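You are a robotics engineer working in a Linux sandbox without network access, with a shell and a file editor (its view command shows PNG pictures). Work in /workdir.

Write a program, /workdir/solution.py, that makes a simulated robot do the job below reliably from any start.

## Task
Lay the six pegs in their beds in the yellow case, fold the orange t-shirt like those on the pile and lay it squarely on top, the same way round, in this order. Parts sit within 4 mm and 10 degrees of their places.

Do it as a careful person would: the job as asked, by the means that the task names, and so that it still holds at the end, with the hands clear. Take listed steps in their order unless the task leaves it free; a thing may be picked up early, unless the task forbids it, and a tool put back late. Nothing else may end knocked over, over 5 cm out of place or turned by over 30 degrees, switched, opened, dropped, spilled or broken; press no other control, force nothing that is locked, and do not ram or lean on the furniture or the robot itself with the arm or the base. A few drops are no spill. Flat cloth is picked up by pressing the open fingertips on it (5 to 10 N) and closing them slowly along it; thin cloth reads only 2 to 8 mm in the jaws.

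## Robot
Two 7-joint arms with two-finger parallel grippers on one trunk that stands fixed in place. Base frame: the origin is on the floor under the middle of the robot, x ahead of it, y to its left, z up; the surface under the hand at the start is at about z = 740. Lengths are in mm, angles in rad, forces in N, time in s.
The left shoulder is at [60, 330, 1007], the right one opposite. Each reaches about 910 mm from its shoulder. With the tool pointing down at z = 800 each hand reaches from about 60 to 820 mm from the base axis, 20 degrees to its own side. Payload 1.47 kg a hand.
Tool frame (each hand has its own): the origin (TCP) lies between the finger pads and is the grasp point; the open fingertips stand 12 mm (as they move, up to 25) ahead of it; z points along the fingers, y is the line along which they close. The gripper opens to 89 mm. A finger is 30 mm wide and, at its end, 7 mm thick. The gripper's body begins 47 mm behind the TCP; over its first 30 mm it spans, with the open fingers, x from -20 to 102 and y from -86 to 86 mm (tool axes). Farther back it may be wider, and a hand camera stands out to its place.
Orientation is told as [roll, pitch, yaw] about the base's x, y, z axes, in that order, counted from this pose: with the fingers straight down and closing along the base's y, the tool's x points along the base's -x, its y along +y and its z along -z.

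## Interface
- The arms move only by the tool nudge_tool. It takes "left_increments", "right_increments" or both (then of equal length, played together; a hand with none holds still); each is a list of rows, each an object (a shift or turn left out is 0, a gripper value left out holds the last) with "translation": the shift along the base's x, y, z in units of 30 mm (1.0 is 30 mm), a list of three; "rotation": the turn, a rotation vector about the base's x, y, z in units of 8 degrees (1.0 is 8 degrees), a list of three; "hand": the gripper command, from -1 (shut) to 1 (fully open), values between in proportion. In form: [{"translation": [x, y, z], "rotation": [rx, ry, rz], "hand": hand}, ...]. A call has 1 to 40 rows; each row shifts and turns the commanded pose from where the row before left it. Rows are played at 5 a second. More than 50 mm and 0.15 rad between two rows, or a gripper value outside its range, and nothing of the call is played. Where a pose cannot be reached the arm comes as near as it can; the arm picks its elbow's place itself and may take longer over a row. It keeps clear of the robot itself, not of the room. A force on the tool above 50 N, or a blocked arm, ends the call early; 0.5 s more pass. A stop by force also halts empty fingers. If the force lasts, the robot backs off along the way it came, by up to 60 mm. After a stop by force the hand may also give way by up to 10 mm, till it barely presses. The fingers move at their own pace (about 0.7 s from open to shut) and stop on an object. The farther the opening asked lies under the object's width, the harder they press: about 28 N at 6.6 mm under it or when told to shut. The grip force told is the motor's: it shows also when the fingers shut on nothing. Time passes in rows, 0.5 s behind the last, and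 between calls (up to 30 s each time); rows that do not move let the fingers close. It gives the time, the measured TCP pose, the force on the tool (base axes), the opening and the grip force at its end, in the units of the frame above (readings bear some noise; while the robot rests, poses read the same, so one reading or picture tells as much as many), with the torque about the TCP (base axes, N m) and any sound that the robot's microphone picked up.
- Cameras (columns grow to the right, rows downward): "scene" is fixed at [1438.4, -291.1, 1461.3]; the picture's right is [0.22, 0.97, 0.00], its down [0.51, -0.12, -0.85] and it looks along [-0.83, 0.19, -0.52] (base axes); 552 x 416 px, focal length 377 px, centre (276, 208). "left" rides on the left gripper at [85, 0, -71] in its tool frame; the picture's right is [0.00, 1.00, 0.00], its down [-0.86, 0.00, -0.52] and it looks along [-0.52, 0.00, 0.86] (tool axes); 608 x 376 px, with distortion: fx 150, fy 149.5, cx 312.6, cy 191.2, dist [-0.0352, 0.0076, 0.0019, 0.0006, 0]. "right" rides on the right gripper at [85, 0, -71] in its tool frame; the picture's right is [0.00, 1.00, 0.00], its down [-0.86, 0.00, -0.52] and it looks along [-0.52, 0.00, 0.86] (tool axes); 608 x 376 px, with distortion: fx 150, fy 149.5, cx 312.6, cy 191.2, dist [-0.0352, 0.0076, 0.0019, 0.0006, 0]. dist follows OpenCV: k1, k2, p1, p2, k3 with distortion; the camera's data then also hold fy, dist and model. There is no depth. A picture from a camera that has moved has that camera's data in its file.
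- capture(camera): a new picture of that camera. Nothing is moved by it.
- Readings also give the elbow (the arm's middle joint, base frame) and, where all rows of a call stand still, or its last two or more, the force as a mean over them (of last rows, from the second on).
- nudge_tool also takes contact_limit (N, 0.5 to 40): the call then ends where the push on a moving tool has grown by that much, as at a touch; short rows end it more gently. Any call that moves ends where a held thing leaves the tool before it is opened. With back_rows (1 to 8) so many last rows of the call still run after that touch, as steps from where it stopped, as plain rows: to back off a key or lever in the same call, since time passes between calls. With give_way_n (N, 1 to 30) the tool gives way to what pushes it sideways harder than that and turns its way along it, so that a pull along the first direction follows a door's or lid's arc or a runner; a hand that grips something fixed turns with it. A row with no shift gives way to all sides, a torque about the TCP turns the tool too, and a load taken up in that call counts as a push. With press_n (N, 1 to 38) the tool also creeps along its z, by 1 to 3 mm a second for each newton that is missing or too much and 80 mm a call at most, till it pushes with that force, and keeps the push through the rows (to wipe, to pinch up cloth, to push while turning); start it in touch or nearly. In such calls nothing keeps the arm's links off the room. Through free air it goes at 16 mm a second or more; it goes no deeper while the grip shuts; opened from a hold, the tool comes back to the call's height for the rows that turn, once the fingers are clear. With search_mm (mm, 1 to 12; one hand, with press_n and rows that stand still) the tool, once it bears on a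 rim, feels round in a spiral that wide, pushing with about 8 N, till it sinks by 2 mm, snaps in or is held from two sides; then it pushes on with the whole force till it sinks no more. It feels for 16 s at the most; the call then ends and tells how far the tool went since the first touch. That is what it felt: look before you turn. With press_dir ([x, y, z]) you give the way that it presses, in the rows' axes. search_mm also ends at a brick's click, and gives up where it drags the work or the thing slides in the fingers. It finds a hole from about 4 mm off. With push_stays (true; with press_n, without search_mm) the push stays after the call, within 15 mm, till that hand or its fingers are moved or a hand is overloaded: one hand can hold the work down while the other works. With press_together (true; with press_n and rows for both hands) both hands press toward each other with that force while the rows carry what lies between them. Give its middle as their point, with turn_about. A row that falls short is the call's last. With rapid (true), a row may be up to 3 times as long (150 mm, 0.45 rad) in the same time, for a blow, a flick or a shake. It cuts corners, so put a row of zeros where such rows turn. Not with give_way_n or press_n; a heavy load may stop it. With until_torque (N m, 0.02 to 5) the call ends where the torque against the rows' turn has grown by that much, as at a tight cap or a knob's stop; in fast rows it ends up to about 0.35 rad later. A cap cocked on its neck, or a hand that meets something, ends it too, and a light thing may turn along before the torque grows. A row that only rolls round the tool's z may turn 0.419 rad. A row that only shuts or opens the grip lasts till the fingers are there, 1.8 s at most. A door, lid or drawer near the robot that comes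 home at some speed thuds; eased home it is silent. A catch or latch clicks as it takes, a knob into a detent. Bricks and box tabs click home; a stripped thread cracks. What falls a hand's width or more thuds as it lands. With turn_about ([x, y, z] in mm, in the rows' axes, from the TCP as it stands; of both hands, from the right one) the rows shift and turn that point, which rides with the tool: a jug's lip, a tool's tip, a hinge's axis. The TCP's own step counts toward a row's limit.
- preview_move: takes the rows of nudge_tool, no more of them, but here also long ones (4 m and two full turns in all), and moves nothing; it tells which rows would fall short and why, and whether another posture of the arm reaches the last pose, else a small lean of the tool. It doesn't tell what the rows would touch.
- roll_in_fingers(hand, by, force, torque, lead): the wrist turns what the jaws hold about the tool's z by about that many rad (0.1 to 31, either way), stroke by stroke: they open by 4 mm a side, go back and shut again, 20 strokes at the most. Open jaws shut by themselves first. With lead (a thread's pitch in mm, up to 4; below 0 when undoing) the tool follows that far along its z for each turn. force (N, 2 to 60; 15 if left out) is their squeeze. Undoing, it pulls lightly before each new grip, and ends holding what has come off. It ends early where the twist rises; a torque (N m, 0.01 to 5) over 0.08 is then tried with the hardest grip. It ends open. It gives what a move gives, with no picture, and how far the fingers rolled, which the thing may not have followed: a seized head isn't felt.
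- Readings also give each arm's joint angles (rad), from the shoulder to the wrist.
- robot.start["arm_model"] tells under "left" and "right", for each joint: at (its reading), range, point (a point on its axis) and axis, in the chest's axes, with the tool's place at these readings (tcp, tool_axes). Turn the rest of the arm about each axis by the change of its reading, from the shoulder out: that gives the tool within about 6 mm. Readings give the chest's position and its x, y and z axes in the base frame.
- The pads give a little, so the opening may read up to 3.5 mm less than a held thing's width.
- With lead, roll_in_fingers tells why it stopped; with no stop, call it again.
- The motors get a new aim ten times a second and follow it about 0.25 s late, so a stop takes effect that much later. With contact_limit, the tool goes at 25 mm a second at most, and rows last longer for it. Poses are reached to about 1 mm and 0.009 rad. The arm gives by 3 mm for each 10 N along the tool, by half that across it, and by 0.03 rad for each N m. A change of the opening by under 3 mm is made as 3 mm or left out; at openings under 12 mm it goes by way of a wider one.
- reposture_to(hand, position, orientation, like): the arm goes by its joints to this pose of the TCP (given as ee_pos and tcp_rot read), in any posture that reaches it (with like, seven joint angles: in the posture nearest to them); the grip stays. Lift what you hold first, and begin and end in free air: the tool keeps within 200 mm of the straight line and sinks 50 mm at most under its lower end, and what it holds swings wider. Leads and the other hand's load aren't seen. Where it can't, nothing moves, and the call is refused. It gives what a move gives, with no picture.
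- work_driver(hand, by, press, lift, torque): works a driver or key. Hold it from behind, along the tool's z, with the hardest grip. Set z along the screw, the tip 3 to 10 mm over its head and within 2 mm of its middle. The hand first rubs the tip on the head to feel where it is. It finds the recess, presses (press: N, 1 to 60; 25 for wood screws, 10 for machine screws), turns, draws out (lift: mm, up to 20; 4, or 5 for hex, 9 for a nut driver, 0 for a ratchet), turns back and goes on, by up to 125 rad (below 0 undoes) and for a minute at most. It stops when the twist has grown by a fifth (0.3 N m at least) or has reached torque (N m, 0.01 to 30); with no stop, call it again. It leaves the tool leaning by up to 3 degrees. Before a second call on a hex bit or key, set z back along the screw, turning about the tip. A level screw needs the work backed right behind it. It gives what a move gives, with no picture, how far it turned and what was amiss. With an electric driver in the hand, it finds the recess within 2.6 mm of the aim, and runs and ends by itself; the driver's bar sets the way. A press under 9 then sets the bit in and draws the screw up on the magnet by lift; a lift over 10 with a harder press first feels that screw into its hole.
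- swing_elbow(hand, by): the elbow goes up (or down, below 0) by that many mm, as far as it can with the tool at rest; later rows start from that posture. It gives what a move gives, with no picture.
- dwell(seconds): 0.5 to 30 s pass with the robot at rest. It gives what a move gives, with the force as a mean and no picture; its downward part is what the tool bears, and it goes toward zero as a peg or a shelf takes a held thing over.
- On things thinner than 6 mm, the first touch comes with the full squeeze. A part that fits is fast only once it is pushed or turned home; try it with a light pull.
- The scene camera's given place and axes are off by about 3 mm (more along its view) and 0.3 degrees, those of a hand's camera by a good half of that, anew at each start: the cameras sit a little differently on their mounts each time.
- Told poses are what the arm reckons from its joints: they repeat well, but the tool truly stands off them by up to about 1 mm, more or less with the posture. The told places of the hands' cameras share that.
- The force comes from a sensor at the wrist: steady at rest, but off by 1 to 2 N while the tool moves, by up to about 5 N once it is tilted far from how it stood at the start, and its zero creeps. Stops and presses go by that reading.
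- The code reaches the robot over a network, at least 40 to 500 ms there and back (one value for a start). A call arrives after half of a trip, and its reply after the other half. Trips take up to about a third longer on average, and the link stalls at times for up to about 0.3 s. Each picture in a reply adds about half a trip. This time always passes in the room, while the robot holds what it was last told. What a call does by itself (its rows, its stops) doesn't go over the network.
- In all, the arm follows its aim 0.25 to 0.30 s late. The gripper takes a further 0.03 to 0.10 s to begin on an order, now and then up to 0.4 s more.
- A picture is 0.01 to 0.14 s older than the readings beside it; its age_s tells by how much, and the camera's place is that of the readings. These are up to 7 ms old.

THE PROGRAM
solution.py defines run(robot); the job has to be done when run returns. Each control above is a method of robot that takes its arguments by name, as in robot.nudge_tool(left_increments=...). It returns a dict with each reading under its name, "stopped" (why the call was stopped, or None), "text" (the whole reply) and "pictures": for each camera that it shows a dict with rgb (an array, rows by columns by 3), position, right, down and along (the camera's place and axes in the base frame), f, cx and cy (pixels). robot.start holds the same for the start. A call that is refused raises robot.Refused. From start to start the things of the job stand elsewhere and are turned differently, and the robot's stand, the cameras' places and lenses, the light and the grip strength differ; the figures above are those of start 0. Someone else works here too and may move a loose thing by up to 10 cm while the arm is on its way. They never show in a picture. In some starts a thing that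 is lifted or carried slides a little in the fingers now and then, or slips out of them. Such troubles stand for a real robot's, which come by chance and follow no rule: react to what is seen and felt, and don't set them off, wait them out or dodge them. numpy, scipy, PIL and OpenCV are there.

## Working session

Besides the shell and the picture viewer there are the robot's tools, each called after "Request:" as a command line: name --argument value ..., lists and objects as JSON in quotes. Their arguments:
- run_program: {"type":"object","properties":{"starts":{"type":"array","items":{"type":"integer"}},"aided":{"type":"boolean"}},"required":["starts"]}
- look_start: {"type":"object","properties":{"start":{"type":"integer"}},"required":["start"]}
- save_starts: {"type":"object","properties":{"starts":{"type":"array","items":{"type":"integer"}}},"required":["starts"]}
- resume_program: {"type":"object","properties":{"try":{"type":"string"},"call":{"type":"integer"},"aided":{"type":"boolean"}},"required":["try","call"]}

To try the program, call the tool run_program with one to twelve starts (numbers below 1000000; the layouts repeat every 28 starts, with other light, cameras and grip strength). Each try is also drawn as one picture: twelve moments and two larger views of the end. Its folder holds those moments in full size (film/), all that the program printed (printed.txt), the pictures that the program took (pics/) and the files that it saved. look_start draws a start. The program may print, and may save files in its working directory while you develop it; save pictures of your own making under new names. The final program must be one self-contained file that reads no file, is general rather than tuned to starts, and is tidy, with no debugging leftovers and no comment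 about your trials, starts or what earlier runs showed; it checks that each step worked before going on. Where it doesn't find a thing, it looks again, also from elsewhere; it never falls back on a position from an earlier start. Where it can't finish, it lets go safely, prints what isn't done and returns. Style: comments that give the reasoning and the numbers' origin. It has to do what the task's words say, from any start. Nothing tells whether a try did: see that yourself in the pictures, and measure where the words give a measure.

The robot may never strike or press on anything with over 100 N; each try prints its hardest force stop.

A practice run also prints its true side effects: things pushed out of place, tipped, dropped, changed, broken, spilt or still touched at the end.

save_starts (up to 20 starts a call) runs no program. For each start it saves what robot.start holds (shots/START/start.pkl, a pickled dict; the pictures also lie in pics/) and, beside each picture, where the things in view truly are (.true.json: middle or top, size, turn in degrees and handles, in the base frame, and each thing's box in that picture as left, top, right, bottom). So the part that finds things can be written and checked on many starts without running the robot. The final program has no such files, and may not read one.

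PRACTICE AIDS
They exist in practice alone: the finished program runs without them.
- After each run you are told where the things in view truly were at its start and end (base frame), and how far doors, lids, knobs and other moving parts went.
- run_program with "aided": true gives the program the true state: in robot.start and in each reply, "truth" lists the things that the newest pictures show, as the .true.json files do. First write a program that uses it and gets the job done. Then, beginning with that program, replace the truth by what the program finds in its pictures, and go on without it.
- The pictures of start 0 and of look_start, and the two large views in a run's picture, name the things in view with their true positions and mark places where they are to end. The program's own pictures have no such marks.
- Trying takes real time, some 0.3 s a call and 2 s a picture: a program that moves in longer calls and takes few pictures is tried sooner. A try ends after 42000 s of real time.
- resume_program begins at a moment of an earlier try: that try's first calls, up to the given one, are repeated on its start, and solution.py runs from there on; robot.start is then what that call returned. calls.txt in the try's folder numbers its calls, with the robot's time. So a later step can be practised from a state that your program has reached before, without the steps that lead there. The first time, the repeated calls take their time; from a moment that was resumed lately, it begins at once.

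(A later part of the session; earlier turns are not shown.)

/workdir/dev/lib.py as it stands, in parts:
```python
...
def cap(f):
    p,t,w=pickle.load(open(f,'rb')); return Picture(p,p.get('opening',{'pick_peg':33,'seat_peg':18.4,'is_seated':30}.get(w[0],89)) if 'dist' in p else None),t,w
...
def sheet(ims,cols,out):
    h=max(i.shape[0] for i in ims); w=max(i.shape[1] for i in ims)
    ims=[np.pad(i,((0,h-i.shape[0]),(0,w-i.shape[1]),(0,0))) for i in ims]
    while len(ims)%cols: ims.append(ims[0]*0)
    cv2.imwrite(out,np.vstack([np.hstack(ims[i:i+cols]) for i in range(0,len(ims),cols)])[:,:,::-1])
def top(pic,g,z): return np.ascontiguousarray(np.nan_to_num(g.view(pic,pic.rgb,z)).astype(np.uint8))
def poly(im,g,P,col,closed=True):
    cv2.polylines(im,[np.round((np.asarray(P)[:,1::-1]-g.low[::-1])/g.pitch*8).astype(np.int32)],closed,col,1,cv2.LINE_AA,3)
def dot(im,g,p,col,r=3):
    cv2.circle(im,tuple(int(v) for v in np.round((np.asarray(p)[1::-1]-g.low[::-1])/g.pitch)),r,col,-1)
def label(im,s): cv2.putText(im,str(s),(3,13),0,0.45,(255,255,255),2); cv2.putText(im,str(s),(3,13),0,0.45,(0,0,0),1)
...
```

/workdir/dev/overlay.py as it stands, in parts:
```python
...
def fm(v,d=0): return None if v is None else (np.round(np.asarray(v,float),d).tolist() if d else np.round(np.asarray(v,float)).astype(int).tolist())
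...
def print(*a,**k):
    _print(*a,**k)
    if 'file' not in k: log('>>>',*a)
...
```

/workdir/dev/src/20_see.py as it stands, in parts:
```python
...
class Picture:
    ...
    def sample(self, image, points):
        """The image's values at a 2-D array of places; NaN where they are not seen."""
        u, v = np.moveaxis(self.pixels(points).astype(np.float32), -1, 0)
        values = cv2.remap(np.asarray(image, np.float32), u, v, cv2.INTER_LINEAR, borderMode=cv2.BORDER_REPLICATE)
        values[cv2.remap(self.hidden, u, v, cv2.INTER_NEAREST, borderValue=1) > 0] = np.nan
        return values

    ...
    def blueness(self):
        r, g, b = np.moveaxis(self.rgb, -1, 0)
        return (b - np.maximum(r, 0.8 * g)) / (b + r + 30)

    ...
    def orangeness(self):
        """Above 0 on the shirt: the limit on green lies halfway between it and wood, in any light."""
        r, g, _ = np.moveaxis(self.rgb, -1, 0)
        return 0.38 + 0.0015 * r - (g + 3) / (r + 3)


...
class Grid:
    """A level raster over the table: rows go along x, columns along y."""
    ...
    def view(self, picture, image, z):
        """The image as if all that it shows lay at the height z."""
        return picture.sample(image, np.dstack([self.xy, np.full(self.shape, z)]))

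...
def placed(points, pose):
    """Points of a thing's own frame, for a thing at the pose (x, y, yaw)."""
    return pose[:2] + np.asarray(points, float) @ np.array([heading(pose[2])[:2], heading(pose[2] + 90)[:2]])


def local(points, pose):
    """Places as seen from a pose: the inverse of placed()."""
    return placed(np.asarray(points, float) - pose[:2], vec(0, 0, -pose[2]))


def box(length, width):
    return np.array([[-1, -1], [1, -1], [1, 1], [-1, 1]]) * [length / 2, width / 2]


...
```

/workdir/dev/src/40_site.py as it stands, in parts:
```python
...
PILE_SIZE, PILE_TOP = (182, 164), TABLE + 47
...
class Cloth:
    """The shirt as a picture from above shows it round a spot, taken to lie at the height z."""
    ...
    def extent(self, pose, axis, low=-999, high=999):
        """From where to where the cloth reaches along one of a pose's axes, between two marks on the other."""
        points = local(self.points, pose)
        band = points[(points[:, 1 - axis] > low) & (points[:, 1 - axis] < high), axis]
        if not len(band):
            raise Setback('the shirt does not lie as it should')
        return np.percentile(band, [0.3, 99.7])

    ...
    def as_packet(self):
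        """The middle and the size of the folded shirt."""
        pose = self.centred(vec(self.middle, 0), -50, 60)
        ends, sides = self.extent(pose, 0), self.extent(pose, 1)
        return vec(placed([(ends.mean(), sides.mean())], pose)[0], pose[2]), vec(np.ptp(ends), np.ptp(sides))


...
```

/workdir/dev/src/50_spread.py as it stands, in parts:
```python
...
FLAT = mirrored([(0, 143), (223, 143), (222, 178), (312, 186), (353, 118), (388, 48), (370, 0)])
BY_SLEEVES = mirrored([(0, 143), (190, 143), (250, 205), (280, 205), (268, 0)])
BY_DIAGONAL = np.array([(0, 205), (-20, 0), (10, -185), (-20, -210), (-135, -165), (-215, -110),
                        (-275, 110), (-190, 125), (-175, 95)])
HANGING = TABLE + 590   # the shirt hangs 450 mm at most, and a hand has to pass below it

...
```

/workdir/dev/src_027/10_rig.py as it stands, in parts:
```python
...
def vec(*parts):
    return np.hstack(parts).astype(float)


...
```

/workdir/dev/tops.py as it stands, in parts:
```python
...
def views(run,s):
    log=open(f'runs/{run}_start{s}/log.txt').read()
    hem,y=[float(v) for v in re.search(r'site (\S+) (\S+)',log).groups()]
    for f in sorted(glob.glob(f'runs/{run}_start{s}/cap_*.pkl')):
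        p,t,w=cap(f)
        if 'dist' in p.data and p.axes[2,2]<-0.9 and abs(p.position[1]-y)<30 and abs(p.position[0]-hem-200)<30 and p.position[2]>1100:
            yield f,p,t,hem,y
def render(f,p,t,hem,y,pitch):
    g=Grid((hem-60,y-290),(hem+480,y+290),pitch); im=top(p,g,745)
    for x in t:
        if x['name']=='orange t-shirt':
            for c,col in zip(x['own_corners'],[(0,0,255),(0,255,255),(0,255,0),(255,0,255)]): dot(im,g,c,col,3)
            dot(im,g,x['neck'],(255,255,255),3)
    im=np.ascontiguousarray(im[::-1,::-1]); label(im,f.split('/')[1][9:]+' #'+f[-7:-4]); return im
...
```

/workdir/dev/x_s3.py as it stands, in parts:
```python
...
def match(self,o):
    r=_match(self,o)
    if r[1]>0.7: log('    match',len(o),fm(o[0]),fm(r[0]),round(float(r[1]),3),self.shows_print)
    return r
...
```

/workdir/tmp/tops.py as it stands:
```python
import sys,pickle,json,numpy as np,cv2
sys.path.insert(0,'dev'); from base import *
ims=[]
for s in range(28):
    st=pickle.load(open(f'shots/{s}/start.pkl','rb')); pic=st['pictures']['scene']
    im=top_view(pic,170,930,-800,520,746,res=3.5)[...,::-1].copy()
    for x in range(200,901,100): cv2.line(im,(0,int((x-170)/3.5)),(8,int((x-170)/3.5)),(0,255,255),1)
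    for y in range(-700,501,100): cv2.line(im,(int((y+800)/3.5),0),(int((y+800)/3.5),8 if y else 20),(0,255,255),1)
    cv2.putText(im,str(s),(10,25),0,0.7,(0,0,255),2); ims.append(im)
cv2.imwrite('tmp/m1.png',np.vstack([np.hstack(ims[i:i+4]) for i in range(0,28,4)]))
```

View /workdir/tmp/a.png

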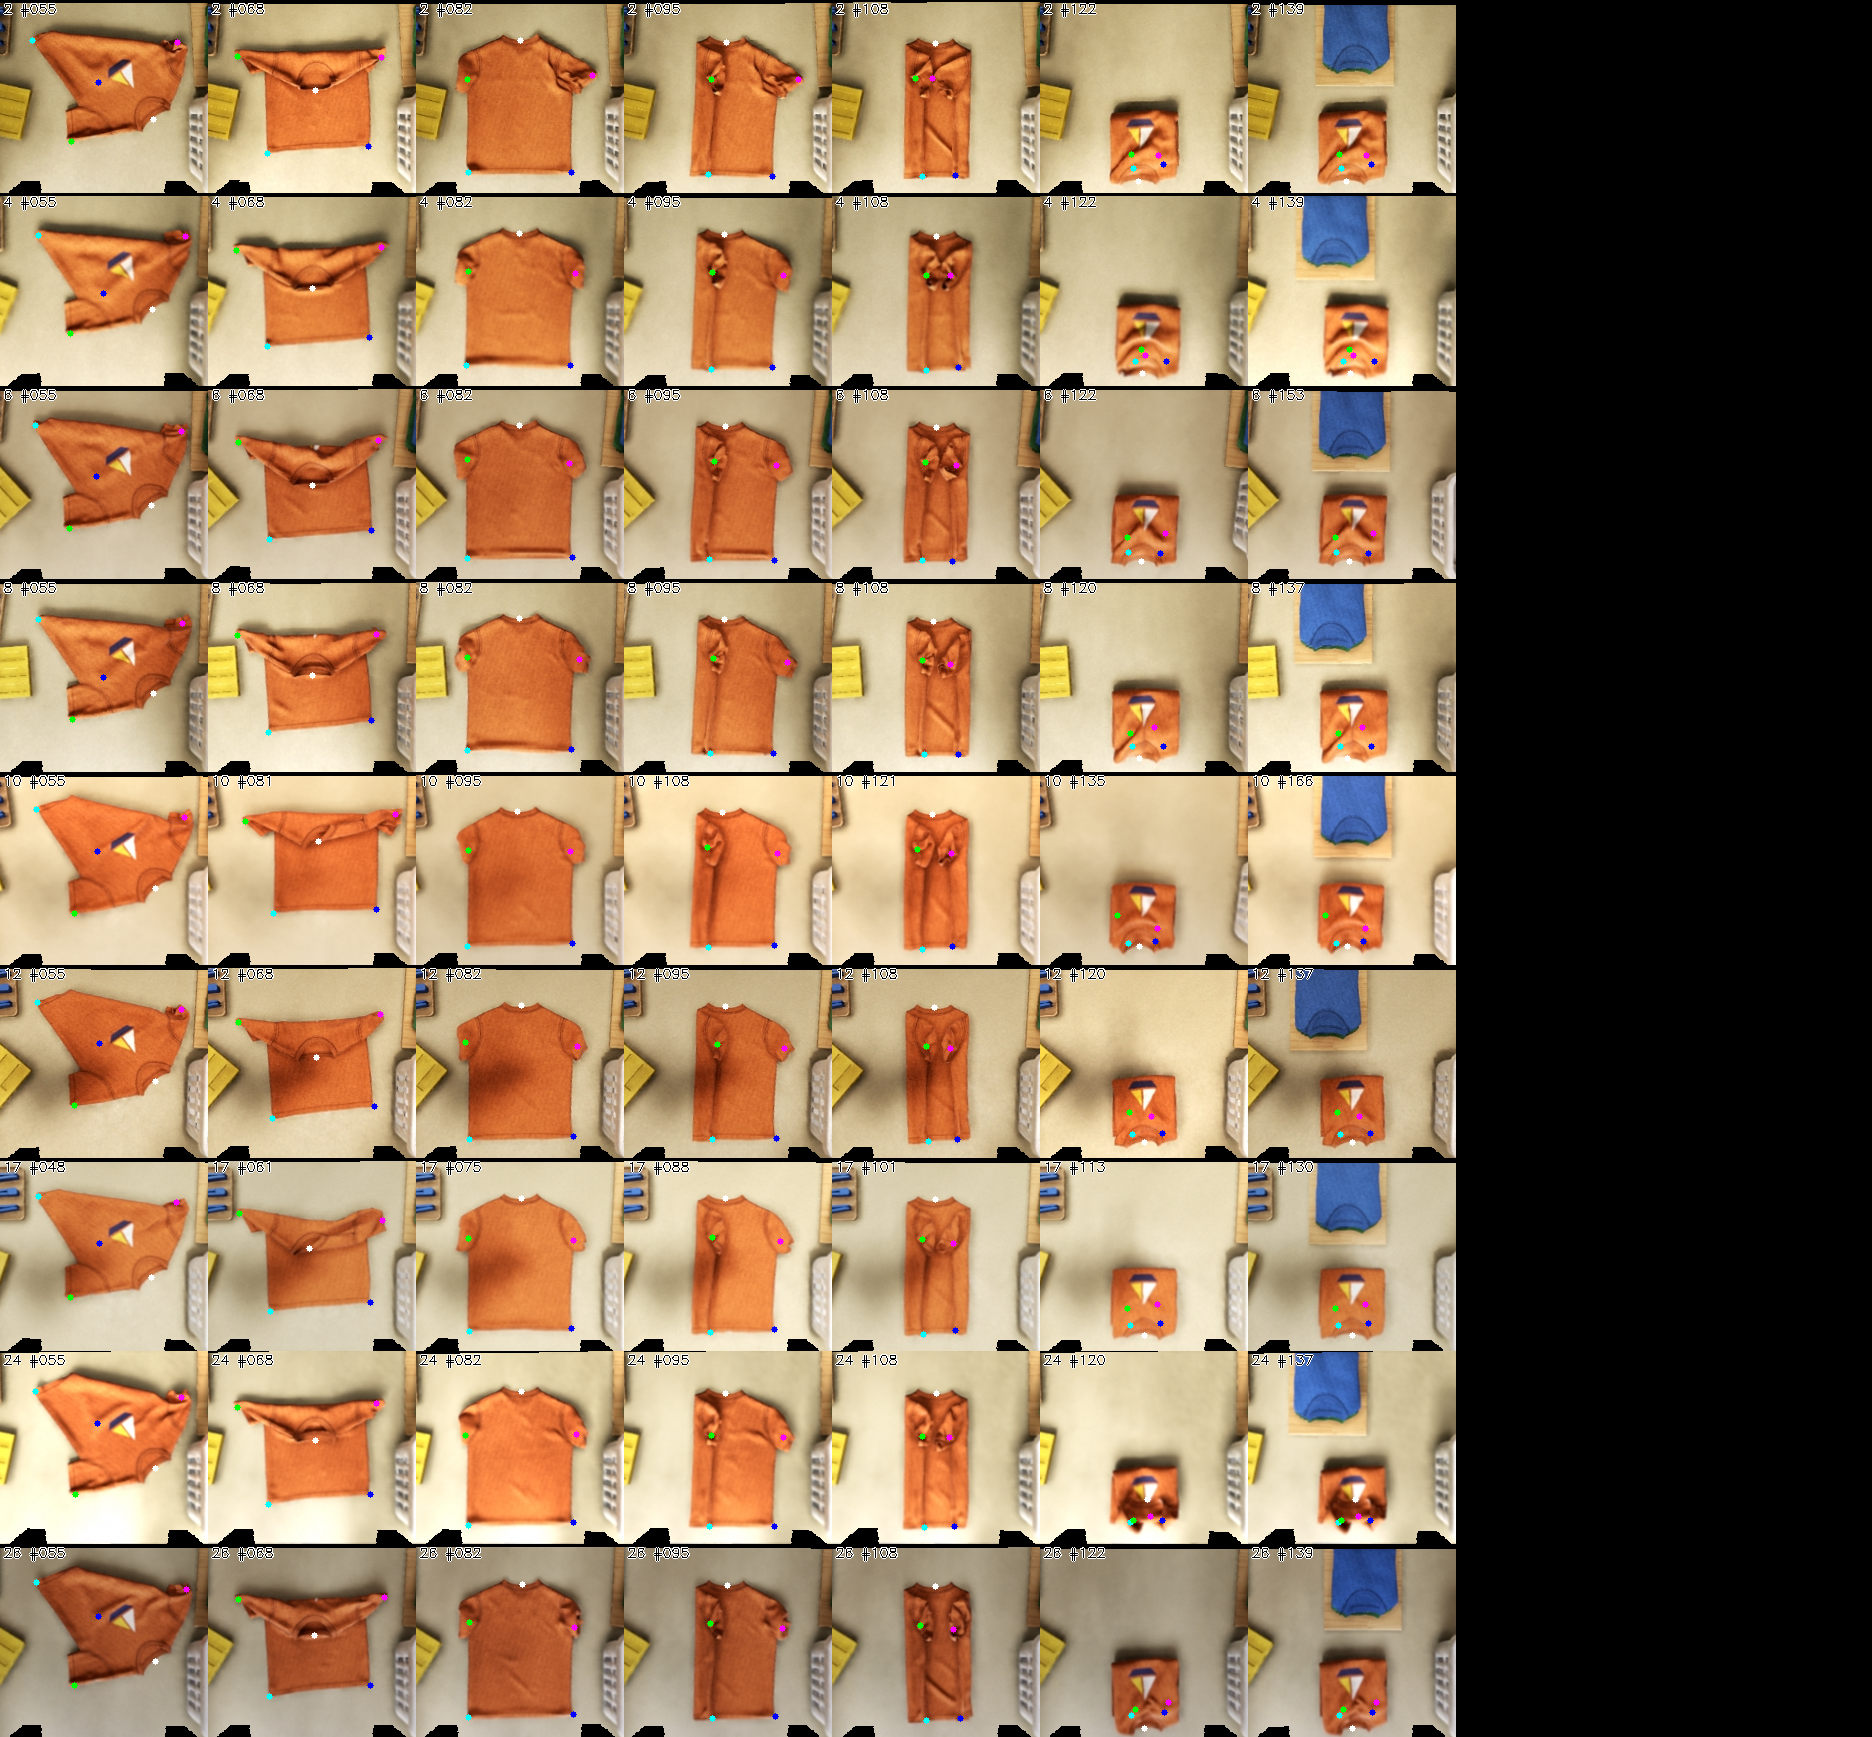

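```bash
cd /workdir && cat > tmp/t1.py <<'E'
exec(open('/workdir/dev/tops.py').read().split("if __name__")[0])
acc=0; ims=[]; n=0
for s in (0,1,2,4,6,8,10,12,17,19,24,26):
    f,p,t,hem,y=list(views('029',s))[1]
    c=Cloth(p,vec(hem+200,y),745)
    acc=acc+c.patch.astype(float); n+=1
m=acc/n
im=np.dstack([m*255]*3).astype(np.uint8); g=Grid((-150,-350),(550,350),2)
o,_=cv2.findContours((m>0.5).astype(np.uint8),0,1); o=max(o,key=len); P=cv2.approxPolyDP(o,4,True)[:,0]
P=g.xy[P[:,1],P[:,0]]; print((P-[340,-12]).tolist())
poly(im,g,P,(255,0,0)); poly(im,g,BY_DIAGONAL+[355,-32],(0,255,0))
cv2.imwrite('tmp/a.png',cv2.resize(im[::-1,::-1,::-1],None,fx=2,fy=2))
E
python3 tmp/t1.py; grep -h RESULT runs/029_start17/log.txt runs/029_start26/log.txt; cat runs/029_start17/printed.txt | head -30; ls runs/029_start17 | grep -v cap_
```

```text
[[-250.0, 106.0], [-226.0, -94.0], [-182.0, -130.0], [-164.0, -168.0], [-60.0, -214.0], [-6.0, -228.0], [26.0, -222.0], [24.0, -174.0], [4.0, -156.0], [28.0, -72.0], [50.0, 134.0], [36.0, 196.0], [4.0, 192.0], [-150.0, 82.0], [-172.0, 110.0]]
   RESULT laid [22.4, -2.1, -1.1] [183, 194] {'name': 'orange t-shirt', 'centre': [784.0, -59.0, 799.0], 'corners': [[869.0, -145.0, 795.0], [874.0, 21.0, 791.0], [699.0, 41.0, 805.0], [704.0, -158.0, 799.0]], 'top_z': 821.0, 'own_corners': [[702.0, -107.0, 796.0], [712.0, -21.0, 801.0], [752.0, -14.0, 796.0], [763.0, -91.0, 800.0]], 'lies_open': 0.29, 'neck': [696.0, -49.0, 790.0]} {'name': 'folded blue t-shirt', 'centre': [754.0, -58.0, 776.0], 'size': [180.0, 199.0, 20.0], 'yaw': 90.0, 'tilt': 0, 'foot_top_z': [766.0, 787.0]}
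   RESULT laid [15.0, 1.4, -2.6] [193, 188] {'name': 'orange t-shirt', 'centre': [676.0, -56.0, 800.0], 'corners': [[587.0, -148.0, 801.0], [765.0, -145.0, 807.0], [766.0, 34.0, 802.0], [579.0, 41.0, 793.0]], 'top_z': 824.0, 'own_corners': [[641.0, -98.0, 798.0], [624.0, -34.0, 801.0], [629.0, -43.0, 795.0], [648.0, -112.0, 800.0]], 'lies_open': 0.31, 'neck': [577.0, -46.0, 788.0]} {'name': 'folded blue t-shirt', 'centre': [652.0, -60.0, 776.0], 'size': [180.0, 199.0, 20.0], 'yaw': 91.0, 'tilt': 0, 'foot_top_z': [766.0, 787.0]}
calls.txt
film
film.png
log.txt
pics
printed.txt
solution.py
```

View /workdir/tmp/a.png

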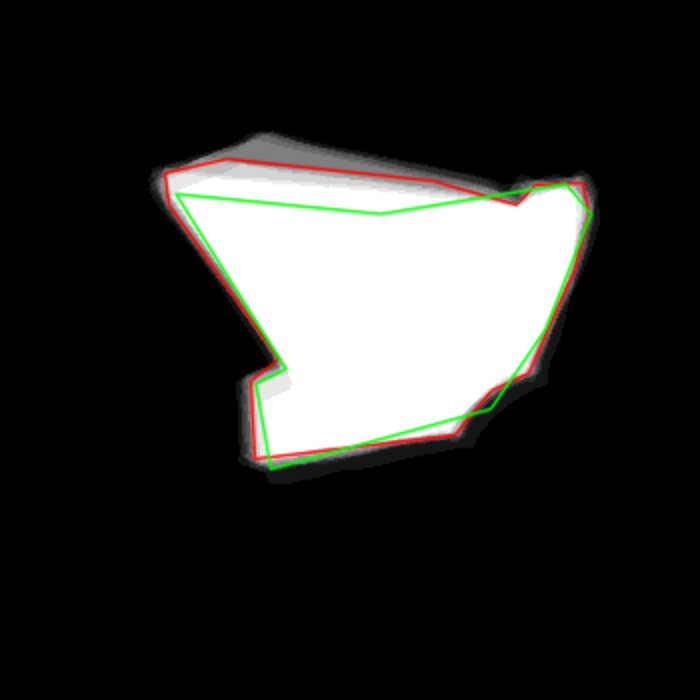

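```bash
cd /workdir && cat > tmp/t2.py <<'E'
exec(open('/workdir/dev/lib.py').read())
import re
run,out=sys.argv[1:3]; ims=[]
for s in sys.argv[3:]:
    log=open(f'runs/{run}_start{s}/log.txt').read().split('\n')
    k=[i for i,l in enumerate(log) if 'RESULT' in l][-1]
    caps=[(i,int(l[1:].split()[0]),l.split()[2]) for i,l in enumerate(log) if re.match(r'#\d+ cap',l)]
    C=lambda n:cap(f'runs/{run}_start{s}/cap_{n:03d}.pkl')
    kp=[i for i,l in enumerate(log) if l.startswith('   package')][-1]
    c=vec(eval(log[kp].split('package')[1].split(']')[0]+']'))[:2]
    p,t,w=C([n for i,n,_ in caps if i<kp][-1]); g=Grid(c-130,c+130,0.6); im=np.ascontiguousarray(top(p,g,754)[::-1,::-1]); label(im,s+' '+log[kp].split(']')[-1]); ims.append(im)
    p,t,w=C([n for i,n,_ in caps if i<k][-1])
    blue=eval('{'+log[k].split('} {')[1]); c=vec(blue['centre'][:2]); sh=eval('{'+log[k].split('} {')[0].split('{')[1]+'}')
    g=Grid(c-130,c+130,0.6); im=top(p,g,800); poly(im,g,placed(box(199,180),vec(c,blue['yaw']-90)),(0,255,0))
    for q in sh['corners']: dot(im,g,q,(255,255,0))
    for q in sh['own_corners']: dot(im,g,q,(255,0,255))
    dot(im,g,sh['neck'],(255,255,255))
    ims.append(np.ascontiguousarray(im[::-1,::-1]))
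    p,t,w=C([n for i,n,_ in caps if i>k][0])
    a,z=np.meshgrid(np.arange(-130,130,.6),np.arange(920,660,-.6)); P=np.dstack([c[0]+a,np.full(a.shape,c[1]-70),z])
    ims.append(np.ascontiguousarray(np.nan_to_num(p.sample(p.rgb,P)).astype(np.uint8)))
sheet(ims,3,out)
E
python3 tmp/t2.py 029 tmp/a.png 17 26 4 24
```

```text
(no output)
```

View /workdir/tmp/a.png

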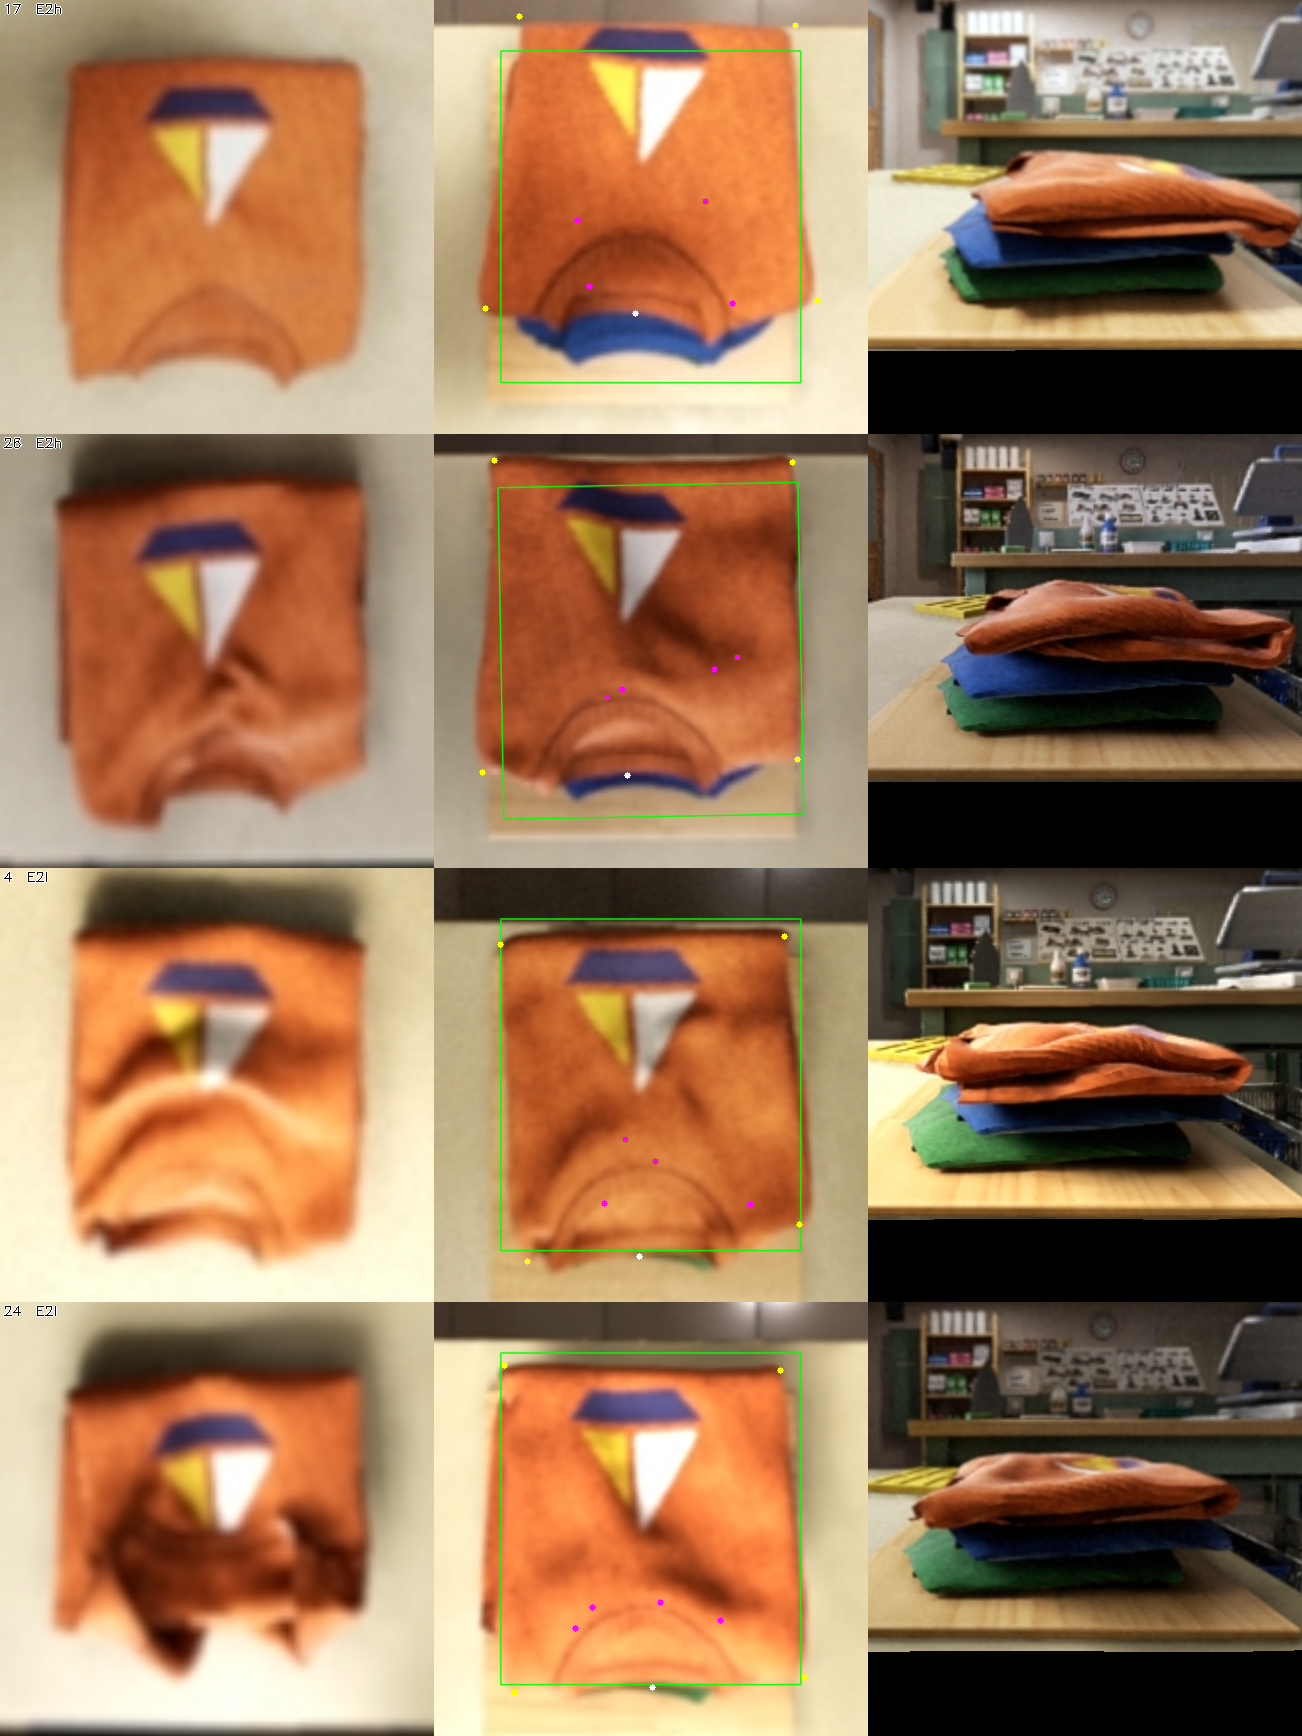

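```bash
cd /workdir && cat > tmp/t3.py <<'E'
exec(open('/workdir/dev/tops.py').read().split("if __name__")[0])
ST=[0,1,4,8,12,17,19,24,2,10,26,6]; K=['E2h','E3h','E2l','E3l','E1','E2h','E3h','E2l','E3l','E1','E2h','E3h']
for s in (10,12,17,2,6,4,8,24,26):
    v=ST.index(s); V=list(views('029',s))
    out=[]
    for (f,p,t,hem,y),z in ((V[-3],745),(V[-2],754)):
        c=Cloth(p,vec(hem+200,y),z); sh=[x for x in t if x['name']=='orange t-shirt'][0]
        e=c.extent(vec(hem,y,0),0); w=c.extent(vec(hem,y,0),1)
        out+=[fm(e),int(np.ptp(e)),'w',int(np.ptp(w)),'hem',fm(np.array(sh['own_corners'])[:2,0]-hem),'neck',fm(sh['neck'][0]-hem),'top',sh['top_z'],'C',fm(np.sort(np.array(sh['corners'])[:,0]-hem)),'|']
    print(s,[35,35,25][v%3] if K[v]!='E1' else 15,*out)
E
python3 tmp/t3.py
```

```text
10 15 [-14, 366] 380 w 180 hem [-8, -17] neck 361 top 774.0 C [-17, -10, 349, 360] | [-16, 168] 184 w 178 hem [5, -1] neck -8 top 783.0 C [-10, -1, 160, 163] |
12 15 [-18, 360] 378 w 174 hem [-9, -15] neck 360 top 776.0 C [-18, -10, 344, 354] | [-22, 170] 192 w 174 hem [7, 4] neck -17 top 779.0 C [-12, -5, 158, 167] |
17 25 [-12, 362] 374 w 178 hem [-4, -14] neck 362 top 782.0 C [-15, -11, 339, 357] | [-16, 170] 186 w 176 hem [17, 11] neck -17 top 774.0 C [-18, -9, 167, 168] |
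2 25 [-16, 362] 378 w 182 hem [-13, -16] neck 356 top 776.0 C [-19, -15, 338, 350] | [-26, 168] 194 w 182 hem [17, 7] neck -28 top 779.0 C [-24, -14, 158, 165] |
6 25 [-10, 368] 378 w 178 hem [-11, -9] neck 363 top 782.0 C [-13, -6, 342, 362] | [-14, 174] 188 w 180 hem [10, 13] neck -11 top 776.0 C [-11, -8, 170, 170] |
4 25 [-16, 362] 378 w 176 hem [-10, -18] neck 358 top 782.0 C [-16, -9, 341, 355] | [-26, 166] 192 w 172 hem [8, 8] neck -26 top 783.0 C [-23, -20, 157, 163] |
8 35 [-14, 362] 376 w 180 hem [-11, -12] neck 360 top 772.0 C [-17, -14, 337, 356] | [-24, 170] 194 w 180 hem [11, 10] neck -24 top 776.0 C [-23, -11, 163, 166] |
24 35 [-16, 361] 376 w 178 hem [-11, -16] neck 359 top 772.0 C [-17, -17, 347, 351] | [-18, 154] 172 w 182 hem [5, 0] neck 63 top 812.0 C [-3, -1, 144, 156] |
26 35 [-14, 360] 374 w 182 hem [-10, -16] neck 359 top 778.0 C [-22, -4, 346, 350] | [-44, 158] 202 w 178 hem [7, -1] neck -38 top 773.0 C [-47, -21, 147, 155] |
```

```bash
cd /workdir && cp -r dev/src dev/src_029 && python3 - <<'E'
p='dev/src/50_spread.py'; s=open(p).read()
a=s.index('BY_DIAGONAL = '); b=s.index('HANGING =')
s=s[:a]+'''BY_DIAGONAL = np.array([(20, 198), (38, 134), (15, -72), (20, -222), (-60, -214), (-164, -168), (-226, -94),
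                        (-252, 106), (-172, 110), (-150, 82)])
'''+s[b:]
open(p,'w').write(s)
E
cat > tmp/t4.py <<'E'
exec(open('/workdir/dev/tops.py').read().split("if __name__")[0])
import os
ims=[]
for d in sorted(glob.glob('runs/02[5-9]_start*')):
    run,s=d[5:8],d.split('start')[1]
    try: V=list(views(run,s))
    except Exception as e: continue
    for f,p,t,hem,y in V:
        try: c=Cloth(p,vec(hem+200,y),745)
        except Setback: continue
        sc=[c.match(o)[1] for o in (FLAT,BY_SLEEVES,BY_DIAGONAL,BY_DIAGONAL*[1,-1])]
        k=int(np.argmax(sc)); o=np.sort(sc)
        if o[-1]>0.66 and (k or o[-1]<0.93):
            im=render(f,p,t,hem,y,3.6); cv2.putText(im,'FSDM'[k]+' %.2f %.2f'%(o[-1],o[-2]),(3,145),0,0.5,(0,0,255),2)
            ims.append((k,o[-1],im))
ims.sort(key=lambda x:(x[0],-x[1])); print(len(ims))
sheet([i[2] for i in ims],12,'tmp/a.png')
E
python3 tmp/t4.py
```

```text
66
```

View /workdir/tmp/a.png

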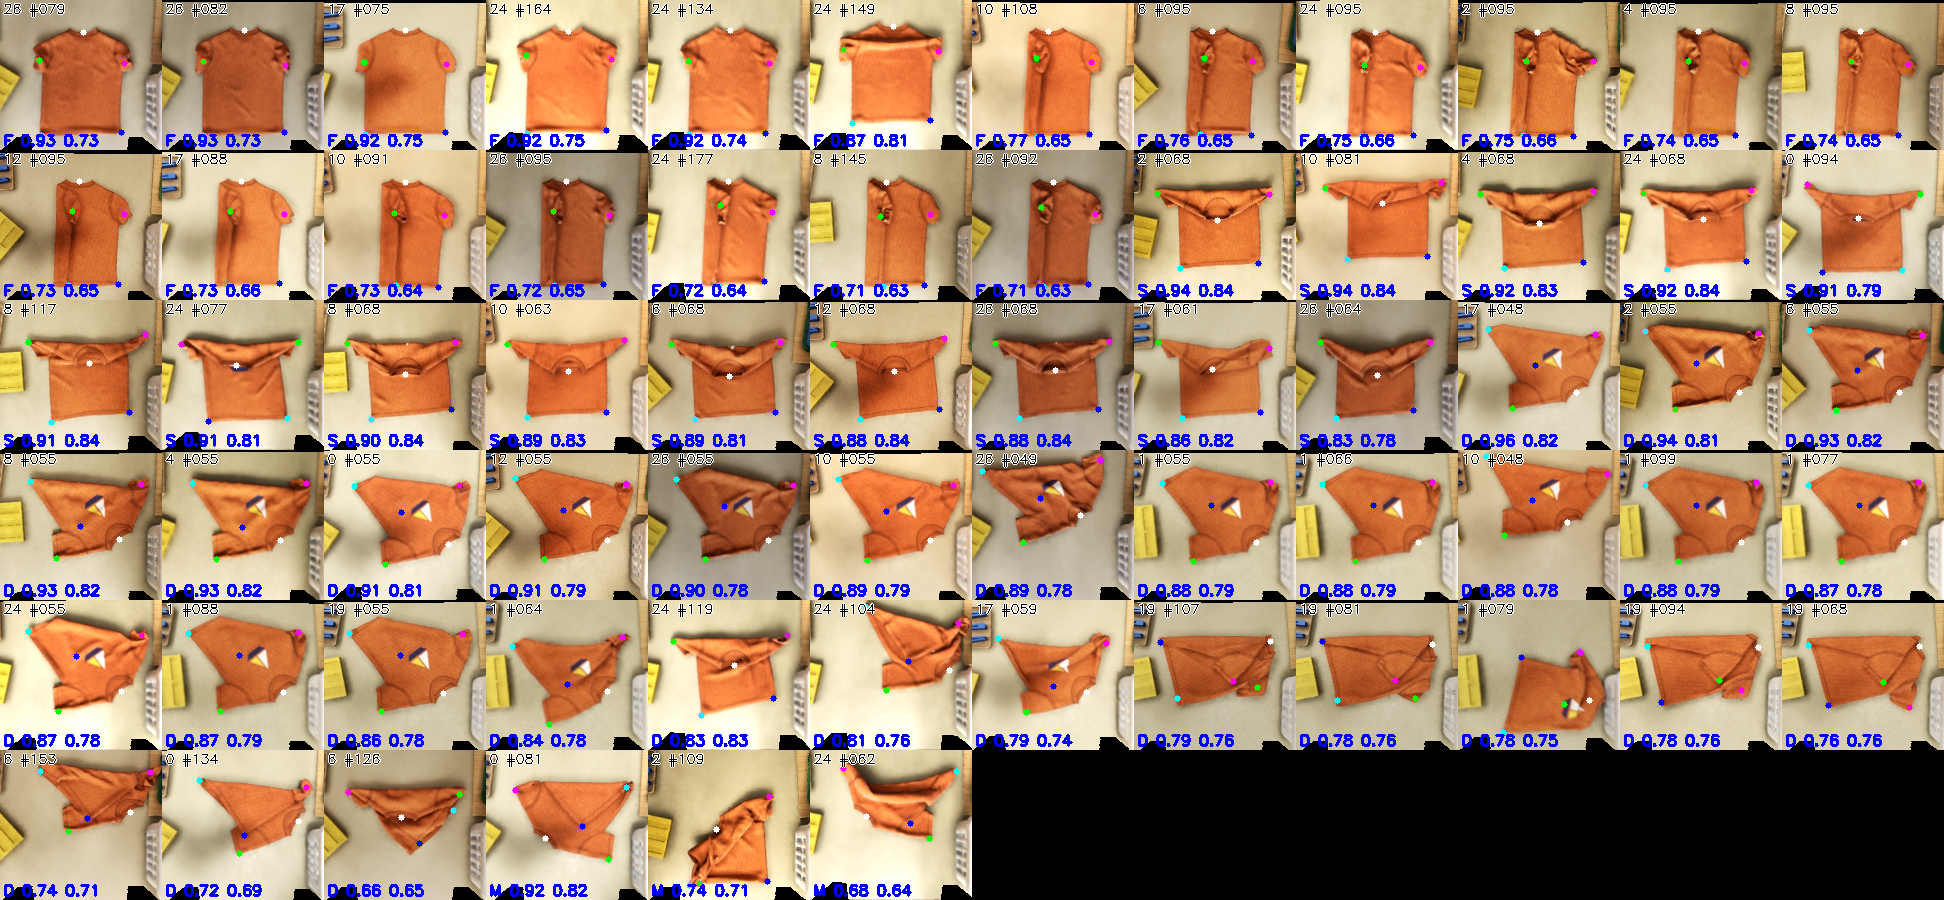

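```bash
cd /workdir && cat > tmp/t5.py <<'E'
exec(open('/workdir/dev/lib.py').read())
import re
run=sys.argv[1]
for s in sys.argv[2:]:
    log=open(f'runs/{run}_start{s}/log.txt').read().split('\n')
    k=[i for i,l in enumerate(log) if 'RESULT' in l][-1]
    caps=[(i,int(l[1:].split()[0]),l.split()[2]) for i,l in enumerate(log) if re.match(r'#\d+ cap',l)]
    C=lambda n:cap(f'runs/{run}_start{s}/cap_{n:03d}.pkl')
    p,t,w=C([n for i,n,_ in caps if i<k][-1])
    blue=eval('{'+log[k].split('} {')[1]); pile=vec(blue['centre'][:2],blue['yaw']-90)
    c=Cloth(p,pile,PILE_TOP+14); pose,size=c.as_packet()
    out=[]
    for ax in (0,1):
        marks=np.arange(-size[1-ax]/2+10,size[1-ax]/2-9,8)
        E=np.array([c.extent(pose,ax,m-4,m+4) for m in marks]); out+=list(np.abs(c.extent(pose,ax)-np.median(E,0)))
    o=c.grid.view(p,p.orangeness(),PILE_TOP+14); pr=local(c.grid.xy[c.patch&(o<-0.1)],pose)
    bl=c.grid.view(p,p.blueness(),PILE_TOP+14)>0.15
    d=ndimage.distance_transform_edt(~c.patch)*2
    near=np.all(np.abs(local(c.grid.xy,pile))<170,axis=-1)
    print(s,fm(pose-pile),fm(size),'stick',fm(out),'fill %.2f'%(4*len(c.points)/size.prod()),'print',4*len(pr),fm(pr.mean(0)),'tip',fm(np.percentile(pr[:,0],0.5)+size[0]/2),'blue',fm(np.percentile(np.append(d[bl&near],0),99)))
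    print('   board',[l.strip() for l in log[k:] if 'locate_board' in l][:1],[l.strip() for l in log[:k] if 'locate_board' in l][-1:])
E
python3 tmp/t5.py 029 17 26 4 24 6 8 2 10 12; sed -n '/#55 cap/,/#81 cap/p' runs/029_start10/log.txt | cut -c1-160
```

```text
17 [25, 2, -1] [180, 190] stick [6, 1, 6, 5] fill 0.89 print 1452 [47, 0] tip 105 blue 24
   board ['locate_board [750.6, -57.0, -0.9]'] ['locate_board [761.6, -55.3, -0.3]']
26 [18, 5, -3] [191, 188] stick [5, 1, 2, 2] fill 0.96 print 2288 [48, 10] tip 101 blue 10
   board ['locate_board [643.5, -56.8, -0.3]'] ['locate_board [645.7, -56.0, 0.0]']
4 [-6, -1, 5] [196, 176] stick [4, 1, 2, 2] fill 0.97 print 2552 [57, 4] tip 110 blue 0
   board ['locate_board [665.7, -61.7, -3.8]'] ['locate_board [659.2, -55.7, -0.4]']
24 [-5, 5, 1] [192, 187] stick [3, 1, 2, 2] fill 0.95 print 2148 [53, -5] tip 101 blue 0
   board ['locate_board [681.7, -152.6, -1.1]'] ['locate_board [682.7, -151.2, -0.5]']
6 [3, 1, 0] [196, 188] stick [6, 2, 7, 3] fill 0.92 print 2196 [57, -2] tip 109 blue 0
   board ['locate_board [695.0, -57.1, -0.6]'] ['locate_board [695.4, -56.8, -0.4]']
8 [-11, 2, 4] [187, 199] stick [5, 1, 8, 8] fill 0.92 print 2420 [51, 7] tip 101 blue 6
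   board ['locate_board [743.7, -58.8, -0.4]'] ['locate_board [742.1, -57.8, 0.2]']
2 [4, 9, 1] [200, 192] stick [4, 2, 5, 5] fill 0.93 print 2228 [53, 3] tip 106 blue 0
   board ['locate_board [702.4, -55.0, -0.4]'] ['locate_board [699.2, -54.7, -0.3]']
10 [16, -6, -3] [177, 179] stick [3, 1, 2, 0] fill 0.97 print 1772 [42, -3] tip 86 blue 14
   board ['locate_board [690.9, -56.9, -0.1]'] ['locate_board [690.8, -56.7, -0.1]']
12 [15, -3, -2] [173, 175] stick [4, 1, 1, 0] fill 0.98 print 2172 [37, 1] tip 81 blue 86
   board ['locate_board [692.8, -130.6, 0.2]'] ['locate_board [691.8, -130.6, 0.0]']
#55 cap left look_from [[584, -38, 742], [702, 132, 750], [410, 28, 752], [680, -280, 760]] [480, -199, 742] 0.75
#56 hover t=128.1 r=5 L=[459, 245, 1045] w88.9 g0 [0, 0, 0] e[40, 326, 1304] j[5, -14, 6, 118, 1, 75, 11] 
    match 10 [0, 143] [429, -95, -3] 0.789 True
    match 9 [0, 205] [684, -93, -3] 0.8 True
    match 9 [0, -205] [708, -122, -9] 0.748 True
#57 hover t=131.4 r=8 R=[685, -286, 955] w27.6 g0 [0, 0, 0] e[262, -336, 1225] j[-5, 33, 13, 74, -7, 74, -109] 
#58 pinch t=133.6 r=13 R=[685, -287, 775] w35.6 g0 [0, 0, 0] 
#59 pinch t=135.8 r=43 R=[685, -287, 769] w3.6 g24 [-1, -1, 5] 
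#60 carry t=138.8 r=61 R=[586, -89, 962] w3.6 g24 [0, -1, -1] 
   * lifting
#61 cap scene T [[584, -38, 742], [701, 133, 750], [410, 26, 751], [586, -89, 948]] [475, -145, 764] 0.47
#62 carry t=142.3 r=69 R=[578, -92, 1292] w3.6 g24 [0, 0, 0] 
   * lifted
#63 cap scene T [[571, -129, 1007], [643, -79, 852], [538, -50, 855], [583, -92, 1280]] [565, -153, 1058] 0.13
#64 carry t=150.2 r=133 R=[489, -77, 1345] w3.6 g24 [0, 0, -1] 
#65 look_from t=155.2 r=83 L=[489, 113, 994] w88.9 g0 [0, 0, -2] 
#66 cap left look_from [[438, -19, 1045], [462, -128, 888], [522, -5, 905], [489, -67, 1334]] [444, 9, 1118] 0.15
#67 look_from t=157.5 r=34 L=[638, 52, 963] w88.9 g0 [0, 0, -2] 
#68 cap left look_from [[438, -19, 1045], [461, -128, 888], [522, -5, 905], [489, -67, 1334]] [444, 9, 1118] 0.15
#69 look_from t=160.0 r=36 L=[359, 53, 964] w88.9 g0 [0, 0, -2] 
#70 cap left look_from [[438, -19, 1045], [461, -128, 888], [522, -6, 905], [489, -67, 1334]] [444, 10, 1118] 0.15
    find_lowest [526.5, -19.1, 900.0]
#71 take_lowest t=163.6 r=55 L=[526, -16, 913] w69.9 g0 [0, 0, -2] 
#72 take_lowest t=166.1 r=43 L=[526, -16, 913] w3.1 g6 [0, 0, -2] 
    take_lowest 430.0
#73 carry t=168.7 r=42 L=[489, 139, 1095] w3.1 g5 [0, 0, 0] R=[488, -250, 1094] w3.6 g24 [0, 0, 0] 
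   * apart
#74 cap scene T [[505, -199, 799], [498, 75, 806], [488, 150, 1102], [488, -250, 1080]] [447, -49, 1031] 0.18
#75 carry t=174.0 r=101 L=[668, 132, 781] w3.1 g6 [0, -1, 0] R=[668, -268, 781] w3.6 g24 [0, 0, 0] 
#76 let_go t=175.7 r=29 L=[690, 133, 836] w28.3 g0 [0, 0, 0] R=[690, -267, 834] w27.6 g0 [0, 0, 0] 
#77 rise t=177.3 r=7 L=[690, 132, 955] w28.3 g0 [0, 0, 0] R=[690, -268, 956] w27.6 g0 [0, 0, 0] 
#78 hover t=181.0 r=7 L=[458, 244, 1045] w28.3 g0 [0, 0, 0] e[40, 329, 1304] j[8, -14, 4, 119, 1, 75, 11] 
#79 hover t=184.1 r=7 R=[458, -356, 1045] w27.6 g0 [0, 0, 0] e[31, -326, 1303] j[-5, -16, 1, 120, 1, 75, -4] 
#80 look_from t=187.3 r=8 L=[446, -55, 1073] w88.9 g0 [0, -1, 1] 
#81 cap left look_from [[423, -236, 742], [412, 51, 742], [668, 130, 764], [689, -289, 748]] [613, -74, 761] 0.72
```

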